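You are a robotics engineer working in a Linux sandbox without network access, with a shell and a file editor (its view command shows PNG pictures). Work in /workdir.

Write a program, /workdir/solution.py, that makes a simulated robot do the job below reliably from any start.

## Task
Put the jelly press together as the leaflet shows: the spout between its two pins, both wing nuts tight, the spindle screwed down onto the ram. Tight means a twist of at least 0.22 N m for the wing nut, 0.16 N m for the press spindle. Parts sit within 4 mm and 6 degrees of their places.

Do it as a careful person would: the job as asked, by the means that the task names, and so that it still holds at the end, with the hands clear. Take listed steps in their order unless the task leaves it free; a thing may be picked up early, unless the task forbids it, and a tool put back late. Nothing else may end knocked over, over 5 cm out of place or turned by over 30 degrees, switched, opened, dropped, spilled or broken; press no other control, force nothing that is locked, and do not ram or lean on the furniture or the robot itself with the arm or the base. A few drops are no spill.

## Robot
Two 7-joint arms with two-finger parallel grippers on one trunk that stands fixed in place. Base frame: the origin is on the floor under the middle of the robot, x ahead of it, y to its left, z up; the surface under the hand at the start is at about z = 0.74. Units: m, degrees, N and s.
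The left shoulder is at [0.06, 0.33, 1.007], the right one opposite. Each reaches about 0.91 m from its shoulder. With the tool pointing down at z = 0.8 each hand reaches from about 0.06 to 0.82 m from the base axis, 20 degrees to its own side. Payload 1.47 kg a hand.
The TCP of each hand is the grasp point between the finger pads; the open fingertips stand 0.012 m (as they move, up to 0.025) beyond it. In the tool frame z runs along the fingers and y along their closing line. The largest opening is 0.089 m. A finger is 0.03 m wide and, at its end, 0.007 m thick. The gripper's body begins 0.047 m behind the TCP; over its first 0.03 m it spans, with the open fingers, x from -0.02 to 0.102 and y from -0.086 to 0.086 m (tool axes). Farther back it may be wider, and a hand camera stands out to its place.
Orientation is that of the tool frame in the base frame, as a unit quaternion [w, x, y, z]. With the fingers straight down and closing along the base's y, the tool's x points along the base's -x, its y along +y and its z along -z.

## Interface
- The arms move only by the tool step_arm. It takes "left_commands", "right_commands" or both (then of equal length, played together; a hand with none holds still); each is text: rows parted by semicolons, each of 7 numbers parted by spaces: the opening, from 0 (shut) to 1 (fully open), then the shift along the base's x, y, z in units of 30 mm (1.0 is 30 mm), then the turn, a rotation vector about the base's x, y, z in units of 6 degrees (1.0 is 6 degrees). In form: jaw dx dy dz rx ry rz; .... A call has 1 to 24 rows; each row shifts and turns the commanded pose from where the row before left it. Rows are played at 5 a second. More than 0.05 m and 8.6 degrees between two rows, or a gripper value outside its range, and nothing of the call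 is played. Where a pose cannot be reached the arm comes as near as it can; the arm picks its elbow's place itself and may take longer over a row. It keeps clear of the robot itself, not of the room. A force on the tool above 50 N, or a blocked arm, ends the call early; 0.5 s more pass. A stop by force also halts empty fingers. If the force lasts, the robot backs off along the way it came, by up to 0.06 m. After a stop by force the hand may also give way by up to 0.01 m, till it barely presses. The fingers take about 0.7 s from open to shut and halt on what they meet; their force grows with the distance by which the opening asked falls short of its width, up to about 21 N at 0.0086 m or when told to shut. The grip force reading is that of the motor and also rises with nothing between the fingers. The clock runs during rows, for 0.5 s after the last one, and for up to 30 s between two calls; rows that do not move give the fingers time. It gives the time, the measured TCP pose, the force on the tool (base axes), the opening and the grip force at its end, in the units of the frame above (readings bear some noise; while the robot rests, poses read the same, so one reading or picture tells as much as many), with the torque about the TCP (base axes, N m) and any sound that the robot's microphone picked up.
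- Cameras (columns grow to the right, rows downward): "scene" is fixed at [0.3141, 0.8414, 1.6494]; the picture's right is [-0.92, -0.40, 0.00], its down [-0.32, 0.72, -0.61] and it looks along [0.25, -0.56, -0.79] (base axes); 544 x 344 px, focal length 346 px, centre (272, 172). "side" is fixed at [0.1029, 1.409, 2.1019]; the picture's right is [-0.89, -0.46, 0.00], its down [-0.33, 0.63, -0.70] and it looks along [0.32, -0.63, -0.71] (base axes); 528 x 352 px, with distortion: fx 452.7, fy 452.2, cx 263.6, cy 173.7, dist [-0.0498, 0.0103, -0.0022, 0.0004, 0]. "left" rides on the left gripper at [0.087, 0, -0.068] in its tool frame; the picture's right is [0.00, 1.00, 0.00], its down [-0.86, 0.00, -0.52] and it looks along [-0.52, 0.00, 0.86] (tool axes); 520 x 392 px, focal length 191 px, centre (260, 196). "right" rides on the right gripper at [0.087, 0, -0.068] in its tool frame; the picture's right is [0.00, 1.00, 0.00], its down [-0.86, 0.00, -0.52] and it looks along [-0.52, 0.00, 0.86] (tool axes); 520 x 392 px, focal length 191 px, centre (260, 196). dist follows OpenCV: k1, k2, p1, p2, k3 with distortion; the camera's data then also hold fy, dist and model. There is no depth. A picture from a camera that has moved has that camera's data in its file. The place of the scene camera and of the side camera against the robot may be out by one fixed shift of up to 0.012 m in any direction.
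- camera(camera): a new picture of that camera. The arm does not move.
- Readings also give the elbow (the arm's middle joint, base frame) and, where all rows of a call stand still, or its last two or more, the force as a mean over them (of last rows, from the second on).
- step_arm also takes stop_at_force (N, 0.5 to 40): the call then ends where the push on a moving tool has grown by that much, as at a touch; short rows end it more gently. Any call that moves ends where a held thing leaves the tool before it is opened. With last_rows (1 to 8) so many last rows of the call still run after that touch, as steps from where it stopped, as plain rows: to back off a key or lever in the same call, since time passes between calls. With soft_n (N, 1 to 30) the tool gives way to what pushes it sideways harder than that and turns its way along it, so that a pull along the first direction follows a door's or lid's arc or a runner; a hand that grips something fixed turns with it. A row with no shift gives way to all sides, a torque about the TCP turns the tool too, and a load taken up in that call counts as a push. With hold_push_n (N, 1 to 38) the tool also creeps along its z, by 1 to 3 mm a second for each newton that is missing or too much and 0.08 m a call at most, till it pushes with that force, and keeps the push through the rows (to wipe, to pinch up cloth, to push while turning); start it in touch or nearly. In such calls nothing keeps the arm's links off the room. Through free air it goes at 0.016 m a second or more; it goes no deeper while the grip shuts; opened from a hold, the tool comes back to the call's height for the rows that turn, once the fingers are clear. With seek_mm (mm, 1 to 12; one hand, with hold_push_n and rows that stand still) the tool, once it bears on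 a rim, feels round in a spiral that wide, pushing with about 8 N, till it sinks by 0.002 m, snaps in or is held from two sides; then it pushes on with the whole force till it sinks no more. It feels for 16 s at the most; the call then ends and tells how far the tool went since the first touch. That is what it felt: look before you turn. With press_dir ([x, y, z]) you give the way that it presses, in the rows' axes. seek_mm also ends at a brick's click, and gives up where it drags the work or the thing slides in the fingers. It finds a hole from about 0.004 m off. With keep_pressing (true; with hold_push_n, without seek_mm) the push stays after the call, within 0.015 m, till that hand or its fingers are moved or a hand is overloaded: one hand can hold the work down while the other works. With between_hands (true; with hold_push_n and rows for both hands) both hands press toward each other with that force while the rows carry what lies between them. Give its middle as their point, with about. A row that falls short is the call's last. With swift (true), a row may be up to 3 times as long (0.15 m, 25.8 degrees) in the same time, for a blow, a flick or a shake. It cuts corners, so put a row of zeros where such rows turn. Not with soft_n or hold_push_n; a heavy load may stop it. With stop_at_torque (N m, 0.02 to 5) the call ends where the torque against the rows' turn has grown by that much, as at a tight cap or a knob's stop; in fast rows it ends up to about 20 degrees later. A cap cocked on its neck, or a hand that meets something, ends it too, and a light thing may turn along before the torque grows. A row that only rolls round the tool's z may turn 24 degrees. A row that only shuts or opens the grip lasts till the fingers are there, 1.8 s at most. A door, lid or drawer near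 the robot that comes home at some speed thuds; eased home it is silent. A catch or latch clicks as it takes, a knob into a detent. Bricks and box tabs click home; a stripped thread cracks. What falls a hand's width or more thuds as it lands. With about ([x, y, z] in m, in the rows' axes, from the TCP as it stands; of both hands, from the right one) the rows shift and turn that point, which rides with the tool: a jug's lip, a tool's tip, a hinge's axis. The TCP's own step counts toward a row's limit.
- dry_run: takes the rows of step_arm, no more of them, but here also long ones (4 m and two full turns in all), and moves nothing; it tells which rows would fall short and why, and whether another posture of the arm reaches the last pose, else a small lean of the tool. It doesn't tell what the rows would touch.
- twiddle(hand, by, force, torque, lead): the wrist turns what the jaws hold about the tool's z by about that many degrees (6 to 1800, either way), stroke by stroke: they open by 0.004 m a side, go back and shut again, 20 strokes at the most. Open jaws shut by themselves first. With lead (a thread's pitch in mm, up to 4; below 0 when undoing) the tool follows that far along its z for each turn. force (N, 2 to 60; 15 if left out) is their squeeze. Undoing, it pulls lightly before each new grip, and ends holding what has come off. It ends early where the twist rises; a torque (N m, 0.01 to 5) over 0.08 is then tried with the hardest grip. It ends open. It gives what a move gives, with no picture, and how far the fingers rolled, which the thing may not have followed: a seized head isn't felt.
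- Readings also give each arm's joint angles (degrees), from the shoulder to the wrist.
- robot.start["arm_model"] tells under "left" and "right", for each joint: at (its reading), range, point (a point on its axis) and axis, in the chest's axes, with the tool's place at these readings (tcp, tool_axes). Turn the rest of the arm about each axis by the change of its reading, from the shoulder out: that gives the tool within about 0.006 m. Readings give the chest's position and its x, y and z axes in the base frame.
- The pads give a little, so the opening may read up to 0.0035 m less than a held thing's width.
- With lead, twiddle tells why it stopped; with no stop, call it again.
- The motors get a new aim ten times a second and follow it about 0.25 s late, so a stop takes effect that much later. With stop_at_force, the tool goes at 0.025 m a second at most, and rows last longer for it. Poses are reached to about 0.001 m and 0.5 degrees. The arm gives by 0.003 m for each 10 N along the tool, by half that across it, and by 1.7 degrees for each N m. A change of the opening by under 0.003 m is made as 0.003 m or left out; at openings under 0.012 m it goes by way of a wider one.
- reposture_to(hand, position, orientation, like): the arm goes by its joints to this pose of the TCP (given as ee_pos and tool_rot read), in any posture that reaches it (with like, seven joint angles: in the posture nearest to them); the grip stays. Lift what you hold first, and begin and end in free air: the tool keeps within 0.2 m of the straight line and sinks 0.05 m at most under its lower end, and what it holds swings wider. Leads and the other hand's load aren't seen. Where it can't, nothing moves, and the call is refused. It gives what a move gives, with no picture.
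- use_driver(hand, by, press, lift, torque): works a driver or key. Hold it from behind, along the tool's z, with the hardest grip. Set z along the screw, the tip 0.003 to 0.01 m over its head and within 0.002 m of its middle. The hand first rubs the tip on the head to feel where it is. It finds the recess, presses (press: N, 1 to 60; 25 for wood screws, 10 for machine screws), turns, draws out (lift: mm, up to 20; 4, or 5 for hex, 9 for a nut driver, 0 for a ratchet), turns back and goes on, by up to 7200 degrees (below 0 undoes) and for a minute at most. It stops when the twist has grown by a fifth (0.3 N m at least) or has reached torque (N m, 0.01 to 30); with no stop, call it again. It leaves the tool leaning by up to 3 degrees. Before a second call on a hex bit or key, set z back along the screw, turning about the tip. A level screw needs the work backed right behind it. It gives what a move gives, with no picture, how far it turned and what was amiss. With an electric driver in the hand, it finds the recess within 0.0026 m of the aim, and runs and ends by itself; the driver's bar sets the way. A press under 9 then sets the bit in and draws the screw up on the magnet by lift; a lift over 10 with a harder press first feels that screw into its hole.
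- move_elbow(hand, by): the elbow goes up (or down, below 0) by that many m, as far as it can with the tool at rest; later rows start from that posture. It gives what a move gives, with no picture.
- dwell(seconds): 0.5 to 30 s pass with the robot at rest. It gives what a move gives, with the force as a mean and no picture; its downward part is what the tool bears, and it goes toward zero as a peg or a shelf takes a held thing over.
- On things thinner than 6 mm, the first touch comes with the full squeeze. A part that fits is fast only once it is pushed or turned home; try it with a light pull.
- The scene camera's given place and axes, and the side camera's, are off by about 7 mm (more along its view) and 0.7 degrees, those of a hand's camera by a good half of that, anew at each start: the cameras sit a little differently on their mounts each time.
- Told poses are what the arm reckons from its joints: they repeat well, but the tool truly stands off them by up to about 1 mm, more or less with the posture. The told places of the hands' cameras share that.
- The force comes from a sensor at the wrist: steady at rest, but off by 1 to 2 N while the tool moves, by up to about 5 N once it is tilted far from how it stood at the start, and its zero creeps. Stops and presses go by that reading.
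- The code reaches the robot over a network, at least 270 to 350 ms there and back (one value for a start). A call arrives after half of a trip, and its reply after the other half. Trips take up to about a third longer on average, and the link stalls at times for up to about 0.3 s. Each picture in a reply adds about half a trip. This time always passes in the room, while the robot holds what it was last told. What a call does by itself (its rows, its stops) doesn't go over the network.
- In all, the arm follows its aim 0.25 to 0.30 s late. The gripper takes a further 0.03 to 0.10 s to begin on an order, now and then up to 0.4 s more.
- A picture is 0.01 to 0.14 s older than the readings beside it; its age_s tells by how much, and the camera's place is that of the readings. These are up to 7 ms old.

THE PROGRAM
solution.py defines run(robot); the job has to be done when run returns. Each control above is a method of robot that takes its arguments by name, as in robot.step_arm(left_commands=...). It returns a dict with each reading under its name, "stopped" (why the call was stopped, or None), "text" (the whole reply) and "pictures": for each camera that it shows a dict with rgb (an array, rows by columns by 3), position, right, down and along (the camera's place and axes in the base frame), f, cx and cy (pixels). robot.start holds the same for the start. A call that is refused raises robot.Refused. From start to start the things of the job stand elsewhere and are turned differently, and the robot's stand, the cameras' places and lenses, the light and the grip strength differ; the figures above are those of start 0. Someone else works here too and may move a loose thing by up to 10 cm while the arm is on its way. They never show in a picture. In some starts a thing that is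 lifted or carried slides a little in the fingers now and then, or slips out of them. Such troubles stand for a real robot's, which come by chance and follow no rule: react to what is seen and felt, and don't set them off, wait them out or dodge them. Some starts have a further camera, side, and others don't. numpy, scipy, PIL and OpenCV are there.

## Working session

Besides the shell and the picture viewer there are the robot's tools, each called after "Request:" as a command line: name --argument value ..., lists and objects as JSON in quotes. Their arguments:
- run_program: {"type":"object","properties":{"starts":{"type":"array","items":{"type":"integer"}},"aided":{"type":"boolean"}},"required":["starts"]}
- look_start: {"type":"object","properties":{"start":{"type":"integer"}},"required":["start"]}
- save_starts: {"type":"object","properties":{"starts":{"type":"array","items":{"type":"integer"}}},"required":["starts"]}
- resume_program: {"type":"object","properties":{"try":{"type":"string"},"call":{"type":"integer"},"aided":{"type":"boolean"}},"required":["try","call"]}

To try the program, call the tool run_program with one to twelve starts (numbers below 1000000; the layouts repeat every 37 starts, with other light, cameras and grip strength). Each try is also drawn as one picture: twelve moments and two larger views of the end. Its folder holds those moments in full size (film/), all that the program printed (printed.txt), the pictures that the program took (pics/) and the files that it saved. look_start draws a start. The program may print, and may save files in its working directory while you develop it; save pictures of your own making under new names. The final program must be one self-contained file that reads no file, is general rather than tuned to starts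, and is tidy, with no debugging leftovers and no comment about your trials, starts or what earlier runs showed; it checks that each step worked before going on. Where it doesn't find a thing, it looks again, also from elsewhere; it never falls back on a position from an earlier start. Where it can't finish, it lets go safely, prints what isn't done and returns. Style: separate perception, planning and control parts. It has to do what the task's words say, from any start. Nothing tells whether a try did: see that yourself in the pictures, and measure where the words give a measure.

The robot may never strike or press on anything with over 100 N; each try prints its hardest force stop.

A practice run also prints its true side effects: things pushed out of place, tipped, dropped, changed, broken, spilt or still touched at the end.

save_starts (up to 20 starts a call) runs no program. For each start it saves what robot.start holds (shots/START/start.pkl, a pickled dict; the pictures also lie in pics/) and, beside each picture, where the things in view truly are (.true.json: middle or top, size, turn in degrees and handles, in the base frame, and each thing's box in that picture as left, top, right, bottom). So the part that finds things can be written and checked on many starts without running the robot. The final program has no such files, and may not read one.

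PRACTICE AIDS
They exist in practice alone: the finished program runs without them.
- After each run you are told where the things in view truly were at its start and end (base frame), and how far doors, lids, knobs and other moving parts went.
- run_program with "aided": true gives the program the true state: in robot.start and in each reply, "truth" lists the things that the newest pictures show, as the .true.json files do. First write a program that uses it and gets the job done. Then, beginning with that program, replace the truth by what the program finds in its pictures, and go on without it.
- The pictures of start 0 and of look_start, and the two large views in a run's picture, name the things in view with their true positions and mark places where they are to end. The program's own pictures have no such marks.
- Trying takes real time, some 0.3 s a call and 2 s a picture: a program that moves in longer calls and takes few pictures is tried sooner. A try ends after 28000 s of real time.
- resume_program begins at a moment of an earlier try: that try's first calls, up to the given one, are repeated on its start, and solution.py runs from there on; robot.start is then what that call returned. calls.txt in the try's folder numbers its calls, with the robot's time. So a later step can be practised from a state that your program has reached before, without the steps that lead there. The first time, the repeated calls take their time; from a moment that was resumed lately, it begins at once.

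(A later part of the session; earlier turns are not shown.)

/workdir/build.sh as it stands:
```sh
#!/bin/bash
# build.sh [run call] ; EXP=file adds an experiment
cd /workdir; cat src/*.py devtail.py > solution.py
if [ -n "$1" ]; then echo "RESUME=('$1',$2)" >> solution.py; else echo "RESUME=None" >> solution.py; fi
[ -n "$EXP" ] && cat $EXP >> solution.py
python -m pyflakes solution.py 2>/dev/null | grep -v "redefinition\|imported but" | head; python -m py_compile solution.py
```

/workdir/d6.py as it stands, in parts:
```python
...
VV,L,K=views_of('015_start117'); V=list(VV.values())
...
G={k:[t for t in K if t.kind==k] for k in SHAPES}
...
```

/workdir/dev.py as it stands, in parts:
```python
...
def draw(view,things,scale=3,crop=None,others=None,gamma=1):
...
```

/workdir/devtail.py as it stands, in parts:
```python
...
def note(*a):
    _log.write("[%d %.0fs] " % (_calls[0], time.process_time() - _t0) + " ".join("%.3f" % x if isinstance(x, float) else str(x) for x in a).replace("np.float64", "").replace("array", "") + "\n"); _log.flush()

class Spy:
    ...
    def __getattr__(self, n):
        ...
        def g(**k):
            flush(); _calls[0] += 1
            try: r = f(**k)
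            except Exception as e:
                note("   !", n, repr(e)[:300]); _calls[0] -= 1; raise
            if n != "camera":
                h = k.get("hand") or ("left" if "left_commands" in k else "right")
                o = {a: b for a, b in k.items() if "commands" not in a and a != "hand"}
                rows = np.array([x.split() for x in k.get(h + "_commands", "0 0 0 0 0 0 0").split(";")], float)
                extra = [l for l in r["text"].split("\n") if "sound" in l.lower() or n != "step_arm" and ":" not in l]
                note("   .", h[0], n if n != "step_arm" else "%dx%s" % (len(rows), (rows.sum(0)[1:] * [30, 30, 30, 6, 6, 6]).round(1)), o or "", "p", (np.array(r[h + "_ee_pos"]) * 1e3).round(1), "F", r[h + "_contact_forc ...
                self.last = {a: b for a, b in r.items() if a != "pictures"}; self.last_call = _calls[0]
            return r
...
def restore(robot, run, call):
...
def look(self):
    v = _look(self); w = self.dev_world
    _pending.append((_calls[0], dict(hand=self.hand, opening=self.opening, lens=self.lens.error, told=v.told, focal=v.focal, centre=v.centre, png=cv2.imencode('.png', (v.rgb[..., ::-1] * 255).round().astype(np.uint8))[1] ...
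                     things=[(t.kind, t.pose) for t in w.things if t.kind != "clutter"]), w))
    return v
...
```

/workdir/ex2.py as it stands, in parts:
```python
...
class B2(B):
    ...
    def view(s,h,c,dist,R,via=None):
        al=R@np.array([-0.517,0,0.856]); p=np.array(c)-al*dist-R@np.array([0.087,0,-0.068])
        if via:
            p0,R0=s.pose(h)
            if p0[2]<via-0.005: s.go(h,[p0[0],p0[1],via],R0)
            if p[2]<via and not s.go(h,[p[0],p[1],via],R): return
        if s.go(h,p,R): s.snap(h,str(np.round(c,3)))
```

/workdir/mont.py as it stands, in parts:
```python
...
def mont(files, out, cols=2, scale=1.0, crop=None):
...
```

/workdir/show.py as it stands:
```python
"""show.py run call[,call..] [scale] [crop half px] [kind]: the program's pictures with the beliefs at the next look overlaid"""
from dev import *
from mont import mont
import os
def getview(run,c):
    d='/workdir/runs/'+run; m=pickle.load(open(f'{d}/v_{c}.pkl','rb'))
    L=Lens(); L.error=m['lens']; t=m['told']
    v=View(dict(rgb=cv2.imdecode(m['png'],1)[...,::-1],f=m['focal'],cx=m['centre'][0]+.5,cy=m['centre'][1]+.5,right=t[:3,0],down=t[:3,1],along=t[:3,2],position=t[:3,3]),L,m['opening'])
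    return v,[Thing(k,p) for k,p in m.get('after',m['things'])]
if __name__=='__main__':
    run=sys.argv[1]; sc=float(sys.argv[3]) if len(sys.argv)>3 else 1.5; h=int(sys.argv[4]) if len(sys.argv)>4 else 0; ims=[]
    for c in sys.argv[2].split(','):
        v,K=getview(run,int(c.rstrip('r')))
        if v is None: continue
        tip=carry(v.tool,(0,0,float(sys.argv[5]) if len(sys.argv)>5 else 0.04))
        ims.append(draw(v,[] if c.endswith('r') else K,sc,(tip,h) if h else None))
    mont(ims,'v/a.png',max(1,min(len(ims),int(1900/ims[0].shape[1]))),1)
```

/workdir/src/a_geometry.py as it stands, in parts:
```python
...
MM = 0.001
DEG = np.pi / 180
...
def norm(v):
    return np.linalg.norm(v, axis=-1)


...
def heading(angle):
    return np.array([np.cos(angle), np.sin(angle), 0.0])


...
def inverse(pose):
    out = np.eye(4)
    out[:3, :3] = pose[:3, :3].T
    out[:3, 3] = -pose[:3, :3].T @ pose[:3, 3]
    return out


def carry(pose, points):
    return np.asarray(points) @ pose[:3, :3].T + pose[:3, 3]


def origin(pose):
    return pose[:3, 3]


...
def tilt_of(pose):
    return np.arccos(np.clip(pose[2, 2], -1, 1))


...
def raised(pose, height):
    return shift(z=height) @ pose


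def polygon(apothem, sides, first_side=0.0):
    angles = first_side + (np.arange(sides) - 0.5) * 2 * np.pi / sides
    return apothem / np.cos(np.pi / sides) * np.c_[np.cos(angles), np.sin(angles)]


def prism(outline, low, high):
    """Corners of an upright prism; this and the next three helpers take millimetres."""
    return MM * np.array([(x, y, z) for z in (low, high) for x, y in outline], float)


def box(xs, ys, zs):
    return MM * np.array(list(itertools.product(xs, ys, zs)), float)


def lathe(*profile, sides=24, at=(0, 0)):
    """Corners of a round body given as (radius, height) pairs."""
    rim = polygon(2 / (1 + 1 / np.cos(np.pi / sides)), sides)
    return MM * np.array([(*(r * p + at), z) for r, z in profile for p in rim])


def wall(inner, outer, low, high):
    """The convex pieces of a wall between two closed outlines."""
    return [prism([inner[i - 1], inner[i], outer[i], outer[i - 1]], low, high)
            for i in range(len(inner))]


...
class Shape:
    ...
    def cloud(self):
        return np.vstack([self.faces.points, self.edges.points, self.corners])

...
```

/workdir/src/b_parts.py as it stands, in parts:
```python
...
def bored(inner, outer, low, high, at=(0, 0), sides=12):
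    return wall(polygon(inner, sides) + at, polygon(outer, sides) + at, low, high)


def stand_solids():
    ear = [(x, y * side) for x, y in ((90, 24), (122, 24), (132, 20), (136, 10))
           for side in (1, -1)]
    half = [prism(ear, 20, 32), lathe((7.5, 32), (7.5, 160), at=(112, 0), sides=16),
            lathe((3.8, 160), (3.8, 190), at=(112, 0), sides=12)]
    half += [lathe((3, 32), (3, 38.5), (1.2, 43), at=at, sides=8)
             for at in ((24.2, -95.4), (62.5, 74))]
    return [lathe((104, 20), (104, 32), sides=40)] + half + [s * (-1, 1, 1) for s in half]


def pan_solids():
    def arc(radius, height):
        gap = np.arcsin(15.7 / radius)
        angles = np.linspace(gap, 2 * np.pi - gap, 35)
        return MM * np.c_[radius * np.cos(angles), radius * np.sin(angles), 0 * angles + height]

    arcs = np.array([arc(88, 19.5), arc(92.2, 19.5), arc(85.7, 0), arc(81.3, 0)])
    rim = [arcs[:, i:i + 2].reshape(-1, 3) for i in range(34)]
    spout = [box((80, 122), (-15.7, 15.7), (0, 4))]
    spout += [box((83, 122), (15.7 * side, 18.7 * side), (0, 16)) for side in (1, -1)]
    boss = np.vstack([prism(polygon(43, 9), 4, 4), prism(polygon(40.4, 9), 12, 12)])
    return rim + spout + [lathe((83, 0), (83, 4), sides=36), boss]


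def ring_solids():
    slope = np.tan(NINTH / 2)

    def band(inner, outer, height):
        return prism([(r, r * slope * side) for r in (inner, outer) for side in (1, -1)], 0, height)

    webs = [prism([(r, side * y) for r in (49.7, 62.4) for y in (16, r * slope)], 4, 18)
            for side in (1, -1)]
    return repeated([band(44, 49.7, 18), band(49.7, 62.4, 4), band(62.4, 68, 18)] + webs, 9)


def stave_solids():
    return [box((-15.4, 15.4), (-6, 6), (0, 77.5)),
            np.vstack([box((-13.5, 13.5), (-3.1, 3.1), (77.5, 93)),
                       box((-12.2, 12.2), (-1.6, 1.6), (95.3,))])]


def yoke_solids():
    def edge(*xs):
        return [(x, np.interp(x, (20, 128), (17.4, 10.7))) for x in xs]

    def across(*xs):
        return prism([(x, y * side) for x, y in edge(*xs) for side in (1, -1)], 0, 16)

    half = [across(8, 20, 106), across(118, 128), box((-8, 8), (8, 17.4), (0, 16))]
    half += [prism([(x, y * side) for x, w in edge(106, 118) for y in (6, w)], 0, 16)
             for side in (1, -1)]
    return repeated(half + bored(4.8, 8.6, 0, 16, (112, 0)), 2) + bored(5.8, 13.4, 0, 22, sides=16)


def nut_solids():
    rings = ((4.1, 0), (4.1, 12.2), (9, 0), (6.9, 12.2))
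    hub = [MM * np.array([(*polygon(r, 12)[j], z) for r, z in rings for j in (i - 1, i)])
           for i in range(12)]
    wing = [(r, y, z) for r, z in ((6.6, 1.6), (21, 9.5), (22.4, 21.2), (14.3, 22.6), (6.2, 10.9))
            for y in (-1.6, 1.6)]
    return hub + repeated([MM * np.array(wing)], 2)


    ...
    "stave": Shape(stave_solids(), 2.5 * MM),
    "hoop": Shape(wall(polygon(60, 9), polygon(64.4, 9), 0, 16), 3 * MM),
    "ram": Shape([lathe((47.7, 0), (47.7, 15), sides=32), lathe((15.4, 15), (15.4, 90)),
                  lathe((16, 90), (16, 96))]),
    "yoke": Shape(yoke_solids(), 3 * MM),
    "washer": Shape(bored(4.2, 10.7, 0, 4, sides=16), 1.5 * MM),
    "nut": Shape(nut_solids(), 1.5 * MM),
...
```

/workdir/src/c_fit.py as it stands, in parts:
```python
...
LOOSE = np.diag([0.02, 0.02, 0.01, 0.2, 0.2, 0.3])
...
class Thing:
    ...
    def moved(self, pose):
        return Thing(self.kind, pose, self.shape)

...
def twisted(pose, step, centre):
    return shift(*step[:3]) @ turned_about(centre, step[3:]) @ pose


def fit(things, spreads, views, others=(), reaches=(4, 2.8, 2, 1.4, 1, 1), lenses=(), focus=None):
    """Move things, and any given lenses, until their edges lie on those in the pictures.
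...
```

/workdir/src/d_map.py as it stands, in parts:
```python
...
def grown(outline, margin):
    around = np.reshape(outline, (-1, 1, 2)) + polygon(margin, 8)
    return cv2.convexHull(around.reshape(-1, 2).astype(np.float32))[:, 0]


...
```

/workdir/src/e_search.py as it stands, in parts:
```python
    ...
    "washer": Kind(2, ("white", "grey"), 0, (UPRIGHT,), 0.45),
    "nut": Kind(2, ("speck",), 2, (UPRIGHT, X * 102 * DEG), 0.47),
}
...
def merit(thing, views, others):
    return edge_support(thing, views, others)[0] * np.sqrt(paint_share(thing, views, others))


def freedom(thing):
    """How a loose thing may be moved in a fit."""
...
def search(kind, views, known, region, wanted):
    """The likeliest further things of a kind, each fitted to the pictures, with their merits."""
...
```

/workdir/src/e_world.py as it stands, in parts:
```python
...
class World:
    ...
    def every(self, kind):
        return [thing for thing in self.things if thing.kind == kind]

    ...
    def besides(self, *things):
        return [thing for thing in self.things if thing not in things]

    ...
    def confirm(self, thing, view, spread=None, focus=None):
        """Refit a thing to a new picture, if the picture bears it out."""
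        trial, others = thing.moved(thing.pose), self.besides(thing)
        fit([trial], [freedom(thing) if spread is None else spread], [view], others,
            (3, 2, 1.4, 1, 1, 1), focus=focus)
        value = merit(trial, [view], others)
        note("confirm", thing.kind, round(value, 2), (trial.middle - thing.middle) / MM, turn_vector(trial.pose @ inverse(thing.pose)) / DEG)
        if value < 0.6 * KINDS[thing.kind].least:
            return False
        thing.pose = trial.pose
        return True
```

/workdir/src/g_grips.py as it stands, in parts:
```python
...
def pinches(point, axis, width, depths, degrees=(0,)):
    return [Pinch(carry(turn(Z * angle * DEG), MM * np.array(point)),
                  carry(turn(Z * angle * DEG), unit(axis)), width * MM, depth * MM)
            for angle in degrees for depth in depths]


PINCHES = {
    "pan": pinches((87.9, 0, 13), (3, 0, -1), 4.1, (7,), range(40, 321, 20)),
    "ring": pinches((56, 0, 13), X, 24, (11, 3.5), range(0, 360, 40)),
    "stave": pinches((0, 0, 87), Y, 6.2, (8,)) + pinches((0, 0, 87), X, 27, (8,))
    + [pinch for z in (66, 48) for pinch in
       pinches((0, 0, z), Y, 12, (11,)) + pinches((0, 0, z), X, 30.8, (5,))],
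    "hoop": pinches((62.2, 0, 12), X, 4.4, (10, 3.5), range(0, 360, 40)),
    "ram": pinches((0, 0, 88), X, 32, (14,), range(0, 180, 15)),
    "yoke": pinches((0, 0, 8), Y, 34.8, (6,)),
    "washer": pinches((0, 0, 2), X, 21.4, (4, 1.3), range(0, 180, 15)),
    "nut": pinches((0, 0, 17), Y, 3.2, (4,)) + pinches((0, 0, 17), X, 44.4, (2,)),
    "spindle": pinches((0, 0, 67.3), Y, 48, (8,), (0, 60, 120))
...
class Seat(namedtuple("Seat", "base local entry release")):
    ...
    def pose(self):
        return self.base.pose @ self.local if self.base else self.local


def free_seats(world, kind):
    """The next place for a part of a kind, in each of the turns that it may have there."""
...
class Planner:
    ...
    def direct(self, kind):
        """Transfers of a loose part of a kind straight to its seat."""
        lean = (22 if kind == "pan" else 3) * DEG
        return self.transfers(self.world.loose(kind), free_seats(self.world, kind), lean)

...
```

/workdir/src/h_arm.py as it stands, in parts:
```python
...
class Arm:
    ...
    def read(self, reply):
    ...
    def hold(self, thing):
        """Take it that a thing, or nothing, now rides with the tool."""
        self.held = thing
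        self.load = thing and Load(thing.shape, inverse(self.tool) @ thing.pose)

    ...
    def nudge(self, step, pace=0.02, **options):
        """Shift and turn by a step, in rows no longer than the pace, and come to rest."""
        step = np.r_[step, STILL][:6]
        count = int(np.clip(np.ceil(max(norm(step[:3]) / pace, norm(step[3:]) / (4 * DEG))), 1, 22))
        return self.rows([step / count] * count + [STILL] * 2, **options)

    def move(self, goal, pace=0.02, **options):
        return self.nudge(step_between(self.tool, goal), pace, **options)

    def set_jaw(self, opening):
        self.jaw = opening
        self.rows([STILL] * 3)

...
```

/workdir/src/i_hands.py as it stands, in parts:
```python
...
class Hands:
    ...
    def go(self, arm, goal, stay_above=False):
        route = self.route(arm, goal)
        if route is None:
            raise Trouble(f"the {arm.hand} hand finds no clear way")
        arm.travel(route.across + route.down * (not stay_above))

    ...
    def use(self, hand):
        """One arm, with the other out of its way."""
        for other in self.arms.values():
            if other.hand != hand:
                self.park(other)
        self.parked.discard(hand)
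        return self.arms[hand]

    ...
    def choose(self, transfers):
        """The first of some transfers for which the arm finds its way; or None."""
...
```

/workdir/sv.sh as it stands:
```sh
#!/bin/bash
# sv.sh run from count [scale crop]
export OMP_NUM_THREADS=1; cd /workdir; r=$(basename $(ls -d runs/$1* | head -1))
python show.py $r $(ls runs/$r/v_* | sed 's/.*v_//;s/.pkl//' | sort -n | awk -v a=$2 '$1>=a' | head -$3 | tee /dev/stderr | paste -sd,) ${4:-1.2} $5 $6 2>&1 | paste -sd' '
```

View /workdir/v/a.png

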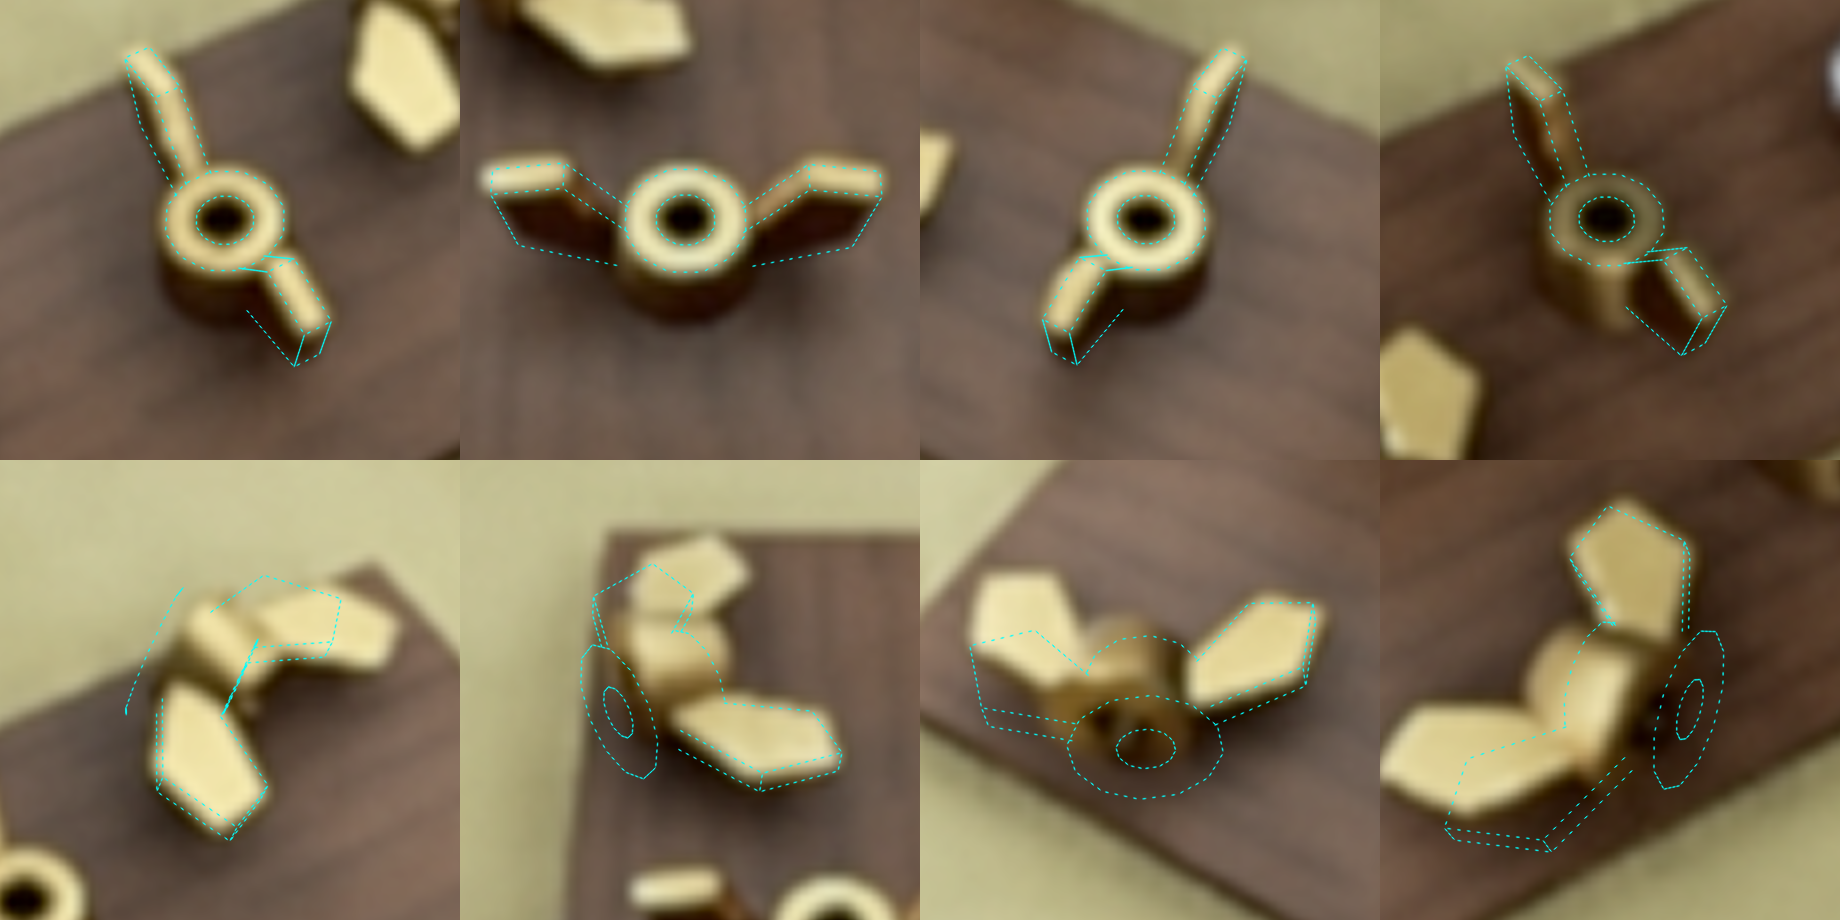

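```bash
cd /workdir && cat > d8.py <<'E'
from d6 import *
b=G['board'][0]; VB=[v for c,v in VV.items() if c>=158]
F=search('nut',VB[:5],K,grown(b.cloud[:,:2],0.01),2)
n=F[1][0]; R=[]
rng=np.random.default_rng(0)
for i in range(300):
    t=n.moved(twisted(n.pose,rng.normal(size=6)*[.004,.004,.002,.25,.25,.35],n.middle))
    fit([t],[LOOSE],VB[:5],K,(5,4,3,2,1.4,1,1)); R.append((merit(t,VB[:5],K),t))
R.sort(key=lambda r:-r[0])
for m,t in R[:5]: print(round(m,2),carry(inverse(b.pose),t.middle)/MM,tilt_of(t.pose)/DEG,t.pose[2,:3],t.cloud[:,2].min())
t=R[0][1]
mont([draw(v,[t],8,(t.middle,230),K,gamma=.8) for v in VB[:5]+VB[-3:]],'v/a.png',4,1)
pickle.dump(t.pose,open('d8.pkl','wb'))
E
export OMP_NUM_THREADS=1; time python d8.py
```

```text
0.56 [-90.4406 -17.6481  15.4263] 97.85790966550248 [ 0.0126  0.9905 -0.1367] 0.7480261051229401
0.56 [-90.4358 -17.6403  15.4097] 97.69846737335594 [ 0.0127  0.9909 -0.134 ] 0.7479746135926779
0.56 [-90.435  -17.6864  15.4785] 97.76564555209836 [ 0.013   0.9907 -0.1351] 0.748057318315358
0.56 [-90.4375 -17.6346  15.3892] 98.08926321626683 [ 0.0146  0.9899 -0.1407] 0.7480345309347656
0.56 [-90.4009 -17.6526  15.4873] 98.27638635803743 [ 0.0134  0.9895 -0.1439] 0.7481762157983797
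real	0m20.442s
user	0m20.260s
sys	0m0.184s
```

View /workdir/v/a.png

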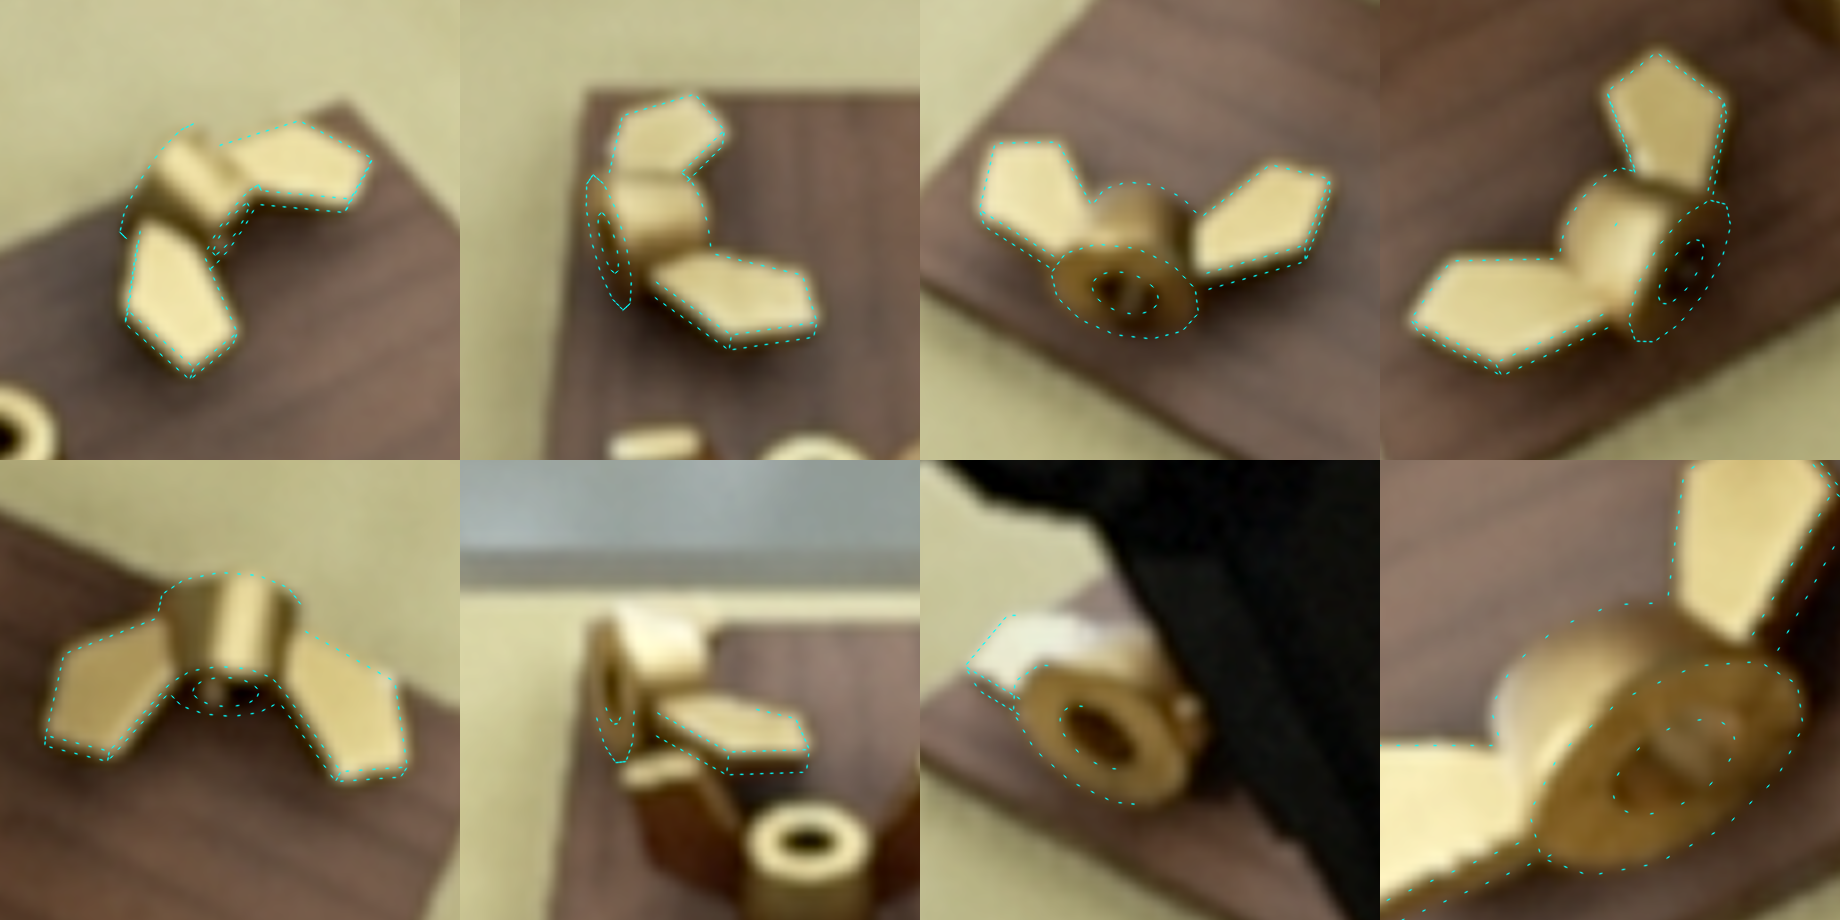

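```bash
cd /workdir && python - <<'E'
import re
s=open('src/b_parts.py').read()
a=s.index("def pan_solids"); b=s.index("def ring_solids")
s=s[:a]+'''def pan_solids():
    def arc(radius):
        gap = np.arcsin(15.7 / radius)
        return radius * np.array([heading(a)[:2] for a in np.linspace(gap, 2 * np.pi - gap, 35)])

    spout = [np.vstack([box((86.6, 92), ys, (4, 19.6)), box((122,), ys, (4, 8))])
             for ys in ((15.7, 18.8), (-15.7, -18.8))]
    floor = [prism(arc(92.1), 0, 4), box((80, 122), (-18.8, 18.8), (0, 4))]
    boss = np.vstack([prism(polygon(43.3, 9), 4, 9), prism(polygon(40.3, 9), 12, 12)])
    return wall(arc(88), arc(92.1), 4, 19.4)[1:] + spout + floor + [boss]


'''+s[b:]
s=s.replace("49.7","49.8").replace("62.4","62.2").replace("for y in (16, r * slope)","for y in (15.75, r * slope)")
s=s.replace("box((-15.4, 15.4), (-6, 6), (0, 77.5))","box((-15.3, 15.3), (-5.9, 5.9), (0, 77.3))").replace("(-3.1, 3.1), (77.5, 93)","(-3, 3), (77.3, 93)").replace("box((-12.2, 12.2), (-1.6, 1.6), (95.3,))","box((-11.8, 11.8), (-1.3, 1.3), (95.4,))")
s=s.replace("(3, 32), (3, 38.5), (1.2, 43), at=at, sides=8","(3, 32), (3, 38.5), (1.2, 43), at=at, sides=10")
s=s.replace("((4.1, 0), (4.1, 12.2), (9, 0), (6.9, 12.2))","((3.7, 0), (3.7, 12.2), (9, 0), (7.2, 12.2))").replace("((6.6, 1.6), (21, 9.5), (22.4, 21.2), (14.3, 22.6), (6.2, 10.9))","((6.4, 2.2), (20.6, 9.2), (22.5, 20.8), (14.2, 22.2), (6, 11))").replace("for y in (-1.6, 1.6)]\n    return hub","for y in (-1.7, 1.7)]\n    return hub")
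s=s.replace("""[lathe((47.7, 0), (47.7, 15), sides=32), lathe((15.4, 15), (15.4, 90)),
                  lathe((16, 90), (16, 96))]""","[lathe((47.5, 0), (47.5, 15.2), sides=32), lathe((15.6, 15.2), (15.6, 95.8))]")
s=s.replace("bored(4.2, 10.7, 0, 4, sides=16)","bored(4, 10.9, 0, 3.6, sides=16)").replace("64.4","64.3").replace("0, 16), 3 * MM),\n    \"ram\"","0, 15.8), 3 * MM),\n    \"ram\"")
s=s.replace("across(118, 128)","across(118, 127.5)").replace("bored(4.8, 8.6","bored(4.9, 8.6").replace("bored(5.8, 13.4","bored(6, 13.3")
open('src/b_parts.py','w').write(s)
s=open('src/e_search.py').read()
s=s.replace("X * 102 * DEG","X * 98 * DEG"); open('src/e_search.py','w').write(s)
s=open('src/g_grips.py').read()
s=s.replace('pinches((87.9, 0, 13), (3, 0, -1), 4.1, (7,), range(40, 321, 20))','pinches((89.4, 0, 13), X, 5.7, (7,), range(40, 321, 20))').replace('(22 if kind == "pan" else 3) * DEG','3 * DEG').replace('        lean = 3 * DEG\n','').replace('free_seats(self.world, kind), lean)','free_seats(self.world, kind), 3 * DEG)')
s=s.replace("pinches((0, 0, 88), X, 32,","pinches((0, 0, 88), X, 31.2,").replace("Y, 6.2, (8,)","Y, 6, (8,)").replace("Y, 12, (11,)","Y, 11.8, (11,)").replace("30.8","30.6").replace("X, 21.4","X, 21.8").replace("Y, 3.2, (4,)","Y, 3.4, (4,)")
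open('src/g_grips.py','w').write(s)
s=open('src/e_world.py').read()
s=s.replace("""        fit([trial], [freedom(thing) if spread is None else spread], [view], others,
            (3, 2, 1.4, 1, 1, 1), focus=focus)""","""        widest = np.clip(3 * MM * view.focal / norm(view.eye - thing.middle), 2.5, 6)
        fit([trial], [freedom(thing) if spread is None else spread], [view], others,
            [*np.geomspace(widest, 1, 6), 1], focus=focus)""")
open('src/e_world.py','w').write(s)
E
grep -n "3 \* DEG" src/g_grips.py; ./build.sh 012_start117 61
```

```text
185:        return self.transfers(self.world.loose(kind), free_seats(self.world, kind), 3 * DEG)
194:            if lean_of(grip.pose) < 3 * DEG:
```

Request:
resume_program --try "012_start117" --call 61

```text
start 117: the program ran to its end; ended at 173 s after 10 calls; force stops 0; side effects: none; picture: runs/016_start117/film.png
truly, at the start (base frame, m): jelly press stand middle [0.615, 0.25, 0.835], turned -90.0 degrees; juice pan middle [0.46, 0.546, 0.75], turned -141.0 degrees; socket ring middle [0.712, 0.478, 0.749], turned -86.0 degrees; oak stave middle [0.604, -0.001, 0.787], turned -142.0 degrees; oak stave middle [0.38, -0.053, 0.787], turned 96.0 degrees; oak stave middle [0.756, 0.268, 0.787], turned 94.0 degrees; oak stave middle [0.581, 0.053, 0.787], turned 4.0 degrees; oak stave middle [0.444, -0.07, 0.787], turned -175.0 degrees; oak stave middle [0.474, 0.244, 0.787], turned 94.0 degrees; oak stave middle [0.382, 0.062, 0.755], turned 104.0 degrees; oak stave middle [0.575, -0.23, 0.787], turned 0.0 degrees; oak stave middle [0.527, -0.29, 0.787], turned 122.0 degrees; basket hoop middle [0.723, 0.006, 0.748], turned -20.0 degrees; wooden ram middle [0.682, 0.696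, 0.788], turned 57.0 degrees; press yoke middle [0.423, 0.247, 0.751], turned -93.0 degrees; thick washer middle [0.551, -0.14, 0.758], turned -90.0 degrees
truly, at the end (base frame, m): jelly press stand middle [0.615, 0.25, 0.835], turned -90.0 degrees; juice pan middle [0.525, 0.505, 0.75], turned -150.0 degrees; socket ring middle [0.714, 0.478, 0.749], turned -86.0 degrees; oak stave middle [0.604, -0.001, 0.787], turned -142.0 degrees; oak stave middle [0.38, -0.053, 0.787], turned 96.0 degrees; oak stave middle [0.756, 0.268, 0.787], turned 94.0 degrees; oak stave middle [0.581, 0.053, 0.787], turned 4.0 degrees; oak stave middle [0.444, -0.07, 0.787], turned -175.0 degrees; oak stave middle [0.474, 0.244, 0.787], turned 94.0 degrees; oak stave middle [0.382, 0.062, 0.755], turned 104.0 degrees; oak stave middle [0.575, -0.23, 0.787], turned 0.0 degrees; oak stave middle [0.527, -0.29, 0.787], turned 122.0 degrees; basket hoop middle [0.723, 0.006, 0.748], turned -20.0 degrees; wooden ram middle [0.682, 0.696, 0.788], turned 57.0 degrees; press yoke middle [0.423, 0.247, 0.751], turned -93.0 degrees; thick washer middle [0.551, -0.14, 0.758], turned -90.0 degrees
Not done: the left arm did not arrive (stopped in row 8 (left hand): the held thing left the tool; the commanded pose is now the measured one)
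```

```bash
cd /workdir && cat runs/016_start117/log.txt | cut -c1-200; ./sv.sh 016 0 6
```

```text
[61 0s] CHECKPOINT pan
[61 1s] TAKE left pan [0.523 0.553 0.75 ] lean 0.000 width 0.006 opening 0.028
[62 1s]    . l 13x[ 24.5 -52.1   0.    0.3   0.3  79.8]  p [562.6 457.3 980.4] F [-0.1, -0.2, 0.2] T [0.04, -0.02, -0.01] w27.2  
[63 1s] confirm pan 0.710 [-0.132  0.02   0.   ] [0.   0.   0.24]
[64 1s]    . l 13x[   0.7   -0.2 -183.9   -0.1   -0.2    0.2]  p [563.4 456.6 796.2] F [0.0, -0.1, 0.1] T [0.01, 0.0, 0.01] w27.2  
[65 1s] confirm pan 0.630 [-0.046  0.277  0.   ] [ 0.     0.    -0.064]
[66 1s]    . l 3x[-0.2  0.8 -3.7  0.  -0.2  0.3]  p [563.2 457.8 791.9] F [-0.2, -0.3, 0.2] T [0.04, -0.03, 0.0] w27.2  
[67 1s]    . l 7x[ -0.   -0.4 -21.2  -0.2   0.2  -0.2] {'stop_at_force': 6} p [562.9 457.3 771.4] F [0.3, -0.5, 0.1] T [0.08, 0.05, 0.0] w27.2  
[68 1s]    . l 3x[0. 0. 0. 0. 0. 0.]  p [562.8 457.5 771.4] F [-0.5, 0.0, -0.1] T [0.12, -0.12, 0.1] w6.5  
[69 1s]    . l 9x[ 0.  0. 30.  0.  0.  0.]  p [563.1 457.4 801.1] F [0.0, -0.1, -3.8] T [-0.28, -0.1, -0.01] w6.5  
[70 1s] confirm pan 0.260 [ 0.497 -0.392  0.69 ] [ 0.796 -1.571  0.365]
[71 1s]    . l 19x[ 135.  -238.8  187.6   -1.3    1.3   49.9]  p [563.1 457.7 932.8] F [0.4, -0.6, 0.2] T [0.08, 0.07, 0.0] w0.0 stopped in row 8 (left hand): the held thing left the tool; the command
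[71 1s] TROUBLE the left arm did not arrive (stopped in row 8 (left hand): the held thing left the tool; the commanded pose is now the measured one)
63
65
70
```

View /workdir/v/a.png

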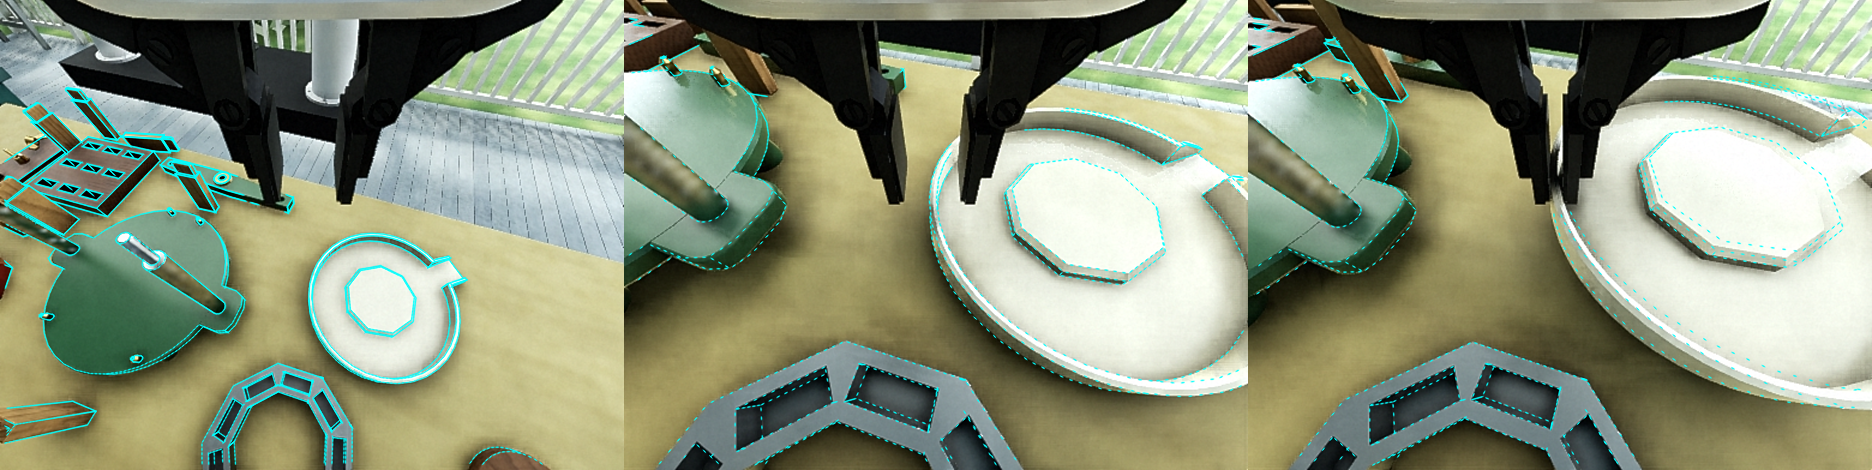

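```bash
cd /workdir && sed -i 's|"w%.1f" % (r\[h + "_grip_width"\] \* 1e3)|"w%.1f g%.0f" % (r[h + "_grip_width"] * 1e3, r[h + "_grasp_force"])|' devtail.py && cat > e1.py <<'E'

def experiment(robot):
    job = restore(robot, "012_start117", 61)
    arm = job.use("left"); pan, = job.world.every("pan")
    take, seat = job.choose(job.planner.direct("pan"))
    arm.jaw = 0.024
    job.go(arm, raised(pan.pose @ take.grip.pose, 0.035))
    job.world.confirm(pan, arm.look())
    tool = raised(pan.pose @ take.grip.pose, -0.0015)
    arm.move(tool, 0.005, stop_at_force=6)
    arm.set_jaw(0); arm.set_jaw(0)
    arm.hold(pan)
    arm.look()
    for k in range(8):
        if arm.nudge(Z * (0.005 if k < 2 else 0.03), 0.01): break
        job.look(arm); job.look(arm)
        note("PAN", origin(pan.pose), tilt_of(pan.pose) / DEG)
    else:
        for k in range(3):
            if arm.nudge(Y * 0.1, 0.035) or arm.nudge(-Y * 0.1, 0.035): break
            job.look(arm)
            note("PAN", origin(pan.pose), tilt_of(pan.pose) / DEG)
        arm.nudge(-Z * 0.19, 0.01, stop_at_force=5)
    arm.set_jaw(0.024)
    arm.nudge(Z * 0.035)
E
EXP=e1.py ./build.sh
```

```text
(no output)
```

Request:
resume_program --try "012_start117" --call 61

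```text
start 117: the program ran to its end; ended at 215 s after 42 calls; force stops 0; side effects: none; picture: runs/017_start117/film.png
truly, at the start (base frame, m): jelly press stand middle [0.615, 0.25, 0.835], turned -90.0 degrees; juice pan middle [0.46, 0.546, 0.75], turned -141.0 degrees; socket ring middle [0.712, 0.478, 0.749], turned -86.0 degrees; oak stave middle [0.604, -0.001, 0.787], turned -142.0 degrees; oak stave middle [0.38, -0.053, 0.787], turned 96.0 degrees; oak stave middle [0.756, 0.268, 0.787], turned 94.0 degrees; oak stave middle [0.581, 0.053, 0.787], turned 4.0 degrees; oak stave middle [0.444, -0.07, 0.787], turned -175.0 degrees; oak stave middle [0.474, 0.244, 0.787], turned 94.0 degrees; oak stave middle [0.382, 0.062, 0.755], turned 104.0 degrees; oak stave middle [0.575, -0.23, 0.787], turned 0.0 degrees; oak stave middle [0.527, -0.29, 0.787], turned 122.0 degrees; basket hoop middle [0.723, 0.006, 0.748], turned -20.0 degrees; wooden ram middle [0.682, 0.696, 0.788], turned 57.0 degrees; press yoke middle [0.423, 0.247, 0.751], turned -93.0 degrees; thick washer middle [0.551, -0.14, 0.758], turned -90.0 degrees
truly, at the end (base frame, m): jelly press stand middle [0.615, 0.25, 0.835], turned -90.0 degrees; juice pan middle [0.525, 0.553, 0.75], turned -141.0 degrees; socket ring middle [0.712, 0.478, 0.749], turned -86.0 degrees; oak stave middle [0.604, -0.001, 0.787], turned -142.0 degrees; oak stave middle [0.38, -0.053, 0.787], turned 96.0 degrees; oak stave middle [0.756, 0.268, 0.787], turned 94.0 degrees; oak stave middle [0.581, 0.053, 0.787], turned 4.0 degrees; oak stave middle [0.444, -0.07, 0.787], turned -175.0 degrees; oak stave middle [0.474, 0.244, 0.787], turned 94.0 degrees; oak stave middle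 [0.382, 0.062, 0.755], turned 104.0 degrees; oak stave middle [0.575, -0.23, 0.787], turned 0.0 degrees; oak stave middle [0.527, -0.29, 0.787], turned 122.0 degrees; basket hoop middle [0.723, 0.006, 0.748], turned -20.0 degrees; wooden ram middle [0.682, 0.696, 0.788], turned 57.0 degrees; press yoke middle [0.423, 0.247, 0.751], turned -93.0 degrees; thick washer middle [0.551, -0.14, 0.758], turned -90.0 degrees
```

```bash
cd /workdir && cat runs/017_start117/log.txt | cut -c1-200; ./sv.sh 017 66 9
```

```text
[62 1s]    . l 22x[  24.5  -52.1 -174.     0.3    0.3   79.8]  p [562.6 457.3 805.9] F [-0.2, -0.5, 0.1] T [0.07, -0.03, 0.0] w24.5 g0  
[63 1s] confirm pan 0.640 [-0.1   -0.059  0.   ] [0.    0.    0.146]
[64 1s]    . l 10x[  0.6  -0.3 -36.6  -0.1  -0.1   0.2] {'stop_at_force': 6} p [563.1 457.  769.7] F [-0.1, -0.5, 0.1] T [0.07, 0.0, 0.0] w24.5 g0  
[65 1s]    . l 3x[0. 0. 0. 0. 0. 0.]  p [562.9 457.2 769.8] F [-1.2, 0.0, 0.3] T [0.07, 0.06, 0.0] w6.5 g28  
[66 1s]    . l 3x[0. 0. 0. 0. 0. 0.]  p [563.  457.1 769.8] F [-1.0, -0.1, 0.9] T [0.09, 0.12, 0.0] w6.5 g28  
[68 1s]    . l 3x[0. 0. 5. 0. 0. 0.]  p [563.5 457.3 773.1] F [-0.5, -0.6, -3.1] T [-0.07, -0.09, 0.02] w6.5 g28  
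[69 1s] confirm pan 0.300 [ 0.089 -0.486 -0.737] [ 0.36  -0.964 -0.016]
[70 1s] confirm pan 0.540 [ 0.87   0.194 -0.976] [-0.989  1.107 -0.508]
[70 1s] PAN [0.534 0.541 0.741] 1.011
[71 1s]    . l 3x[0. 0. 5. 0. 0. 0.]  p [563.6 456.8 779.3] F [0.0, -0.6, -3.6] T [-0.23, -0.1, 0.0] w6.5 g28  
[72 1s] confirm pan 0.640 [ 0.924  0.309 -0.694] [-0.589 -0.239 -0.492]
[73 1s] confirm pan 0.610 [-0.117 -0.192 -0.208] [-0.063  0.039 -0.061]
[73 1s] PAN [0.535 0.54  0.747] 1.641
[74 1s]    . l 5x[ 0.  0. 30.  0.  0.  0.]  p [563.3 456.8 809.7] F [-0.3, -0.4, -3.7] T [-0.25, -0.14, 0.0] w6.5 g28  
[75 1s] confirm pan 0.590 [ 0.211 -0.184 -0.218] [-0.117 -0.036 -0.177]
[76 1s] confirm pan 0.560 [-0.115  0.026 -0.15 ] [-0.028  0.015 -0.018]
[76 1s] PAN [0.535 0.54  0.777] 1.674
[77 1s]    . l 5x[ 0.  0. 30.  0.  0.  0.]  p [563.4 457.3 839.2] F [-0.1, -0.3, -3.8] T [-0.25, -0.12, 0.0] w6.5 g28  
[78 1s] confirm pan 0.570 [ 0.311  0.084 -0.119] [-0.021 -0.073 -0.03 ]
[79 1s] confirm pan 0.560 [-0.005 -0.077 -0.023] [ 0.013 -0.001 -0.001]
[79 1s] PAN [0.535 0.54  0.806] 1.683
[80 1s]    . l 5x[ 0.  0. 30.  0.  0.  0.]  p [563.3 457.2 869.3] F [-0.2, -0.5, -3.6] T [-0.23, -0.15, 0.0] w6.5 g28  
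[81 2s] confirm pan 0.570 [ 0.05  -0.104  0.802] [-0.046 -0.027 -0.02 ]
[82 2s] confirm pan 0.560 [ 0.027 -0.036  0.022] [-0.056 -0.008  0.011]
[82 2s] PAN [0.535 0.54  0.837] 1.786
[83 2s]    . l 5x[ 0.  0. 30.  0.  0.  0.]  p [563.3 457.6 899.9] F [-0.2, -0.1, -3.7] T [-0.29, -0.13, 0.0] w6.5 g28  
[84 2s] confirm pan 0.560 [ 0.115 -0.082 -0.591] [-0.061  0.015  0.011]
[85 2s] confirm pan 0.550 [ 0.108 -0.047 -0.176] [ 0.018 -0.006 -0.023]
[85 2s] PAN [0.535 0.54  0.867] 1.828
[86 2s]    . l 5x[ 0.  0. 30.  0.  0.  0.]  p [563.9 457.2 929.6] F [-0.2, -0.5, -3.7] T [-0.22, -0.12, 0.0] w6.5 g28  
[87 2s] confirm pan 0.540 [-0.423  0.147  0.396] [ 0.021 -0.04   0.032]
[88 2s] confirm pan 0.560 [ 0.019 -0.117 -0.08 ] [-0.036 -0.     0.012]
[88 2s] PAN [0.535 0.54  0.897] 1.845
[89 2s]    . l 5x[ 0.  0. 30.  0.  0.  0.]  p [563.3 457.4 959.2] F [-0.3, -0.5, -4.1] T [-0.24, -0.15, 0.0] w6.5 g28  
[90 2s] confirm pan 0.560 [ 0.321 -0.069 -0.197] [ 0.013  0.011 -0.055]
[91 2s] confirm pan 0.560 [ 0.015 -0.025 -0.01 ] [-0.023 -0.008 -0.01 ]
[91 2s] PAN [0.535 0.54  0.926] 1.855
[92 2s]    . l 5x[  0. 100.   0.   0.   0.   0.]  p [563.7 557.1 959. ] F [0.1, -0.4, -3.9] T [-0.24, -0.09, 0.01] w6.5 g28  
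[93 2s]    . l 5x[   0. -100.    0.    0.    0.    0.]  p [563.6 457.3 959.2] F [0.0, -0.4, -3.8] T [-0.24, -0.1, 0.0] w6.5 g28  
[94 2s] confirm pan 0.550 [-0.076  0.296 -0.064] [-0.074  0.022 -0.05 ]
[94 2s] PAN [0.535 0.54  0.927] 1.802
[95 2s]    . l 5x[  0. 100.   0.   0.   0.   0.]  p [563.2 557.4 959.1] F [-0.1, -0.3, -3.9] T [-0.26, -0.12, 0.0] w6.5 g28  
[96 2s]    . l 5x[   0. -100.    0.    0.    0.    0.]  p [563.3 457.3 959.1] F [-0.2, -0.4, -3.7] T [-0.23, -0.12, 0.0] w6.5 g28  
[97 2s] confirm pan 0.550 [0.49  0.096 0.232] [ 0.028 -0.097  0.004]
[97 2s] PAN [0.535 0.54  0.927] 1.792
[98 2s]    . l 5x[  0. 100.   0.   0.   0.   0.]  p [562.9 557.5 958.8] F [0.1, -0.3, -4.0] T [-0.25, -0.09, 0.0] w6.5 g29  
[99 2s]    . l 5x[   0. -100.    0.    0.    0.    0.]  p [563.5 457.3 959.3] F [-0.1, -0.2, -3.7] T [-0.28, -0.12, 0.01] w6.5 g28  
[100 2s] confirm pan 0.560 [-0.064  0.001 -0.254] [-0.037 -0.016 -0.007]
[100 2s] PAN [0.535 0.54  0.927] 1.831
[101 2s]    . l 21x[   0.    0. -190.    0.    0.    0.] {'stop_at_force': 5} p [563.2 457.  769.8] F [0.1, 0.4, -1.8] T [-0.01, -0.08, -0.06] w6.5 g27  
[102 2s]    . l 3x[0. 0. 0. 0. 0. 0.]  p [563.2 457.  769.8] F [-0.3, -0.4, -0.3] T [0.06, -0.03, 0.01] w23.9 g0  
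[103 2s]    . l 4x[ 0.  0. 35.  0.  0.  0.]  p [563.4 457.5 804.6] F [-0.2, -0.5, -0.2] T [0.08, -0.01, 0.01] w23.9 g0  
67
69
70
72
73
75
76
78
79
```

```bash
cd /workdir && python - <<'E'
s=open('src/g_grips.py').read()
s=s.replace('pinches((89.4, 0, 13), X, 5.7, (7,)','pinches((89.4, 0, 13), X, 6, (8.8,)')
open('src/g_grips.py','w').write(s)
s=open('src/e_world.py').read()
a=s.index("        trial, others = thing.moved"); b=s.index('        note("confirm"')
s=s[:a]+'''        spread = freedom(thing) if spread is None else spread
        trial, others, value = thing, self.besides(thing), -1
        widest = np.clip(3 * MM * view.focal / norm(view.eye - thing.middle), 2.5, 6)
        for _ in range(4):
            rival = trial.moved(trial.pose)
            fit([rival], [spread], [view], others, [*np.geomspace(widest, 1, 6), 1], focus=focus)
            gain = merit(rival, [view], others) - value
            if gain < 0.02:
                break
            trial, value = rival, value + gain
'''+s[b:]
open('src/e_world.py','w').write(s)
E
./build.sh 012_start117 61
```

```text
(no output)
```

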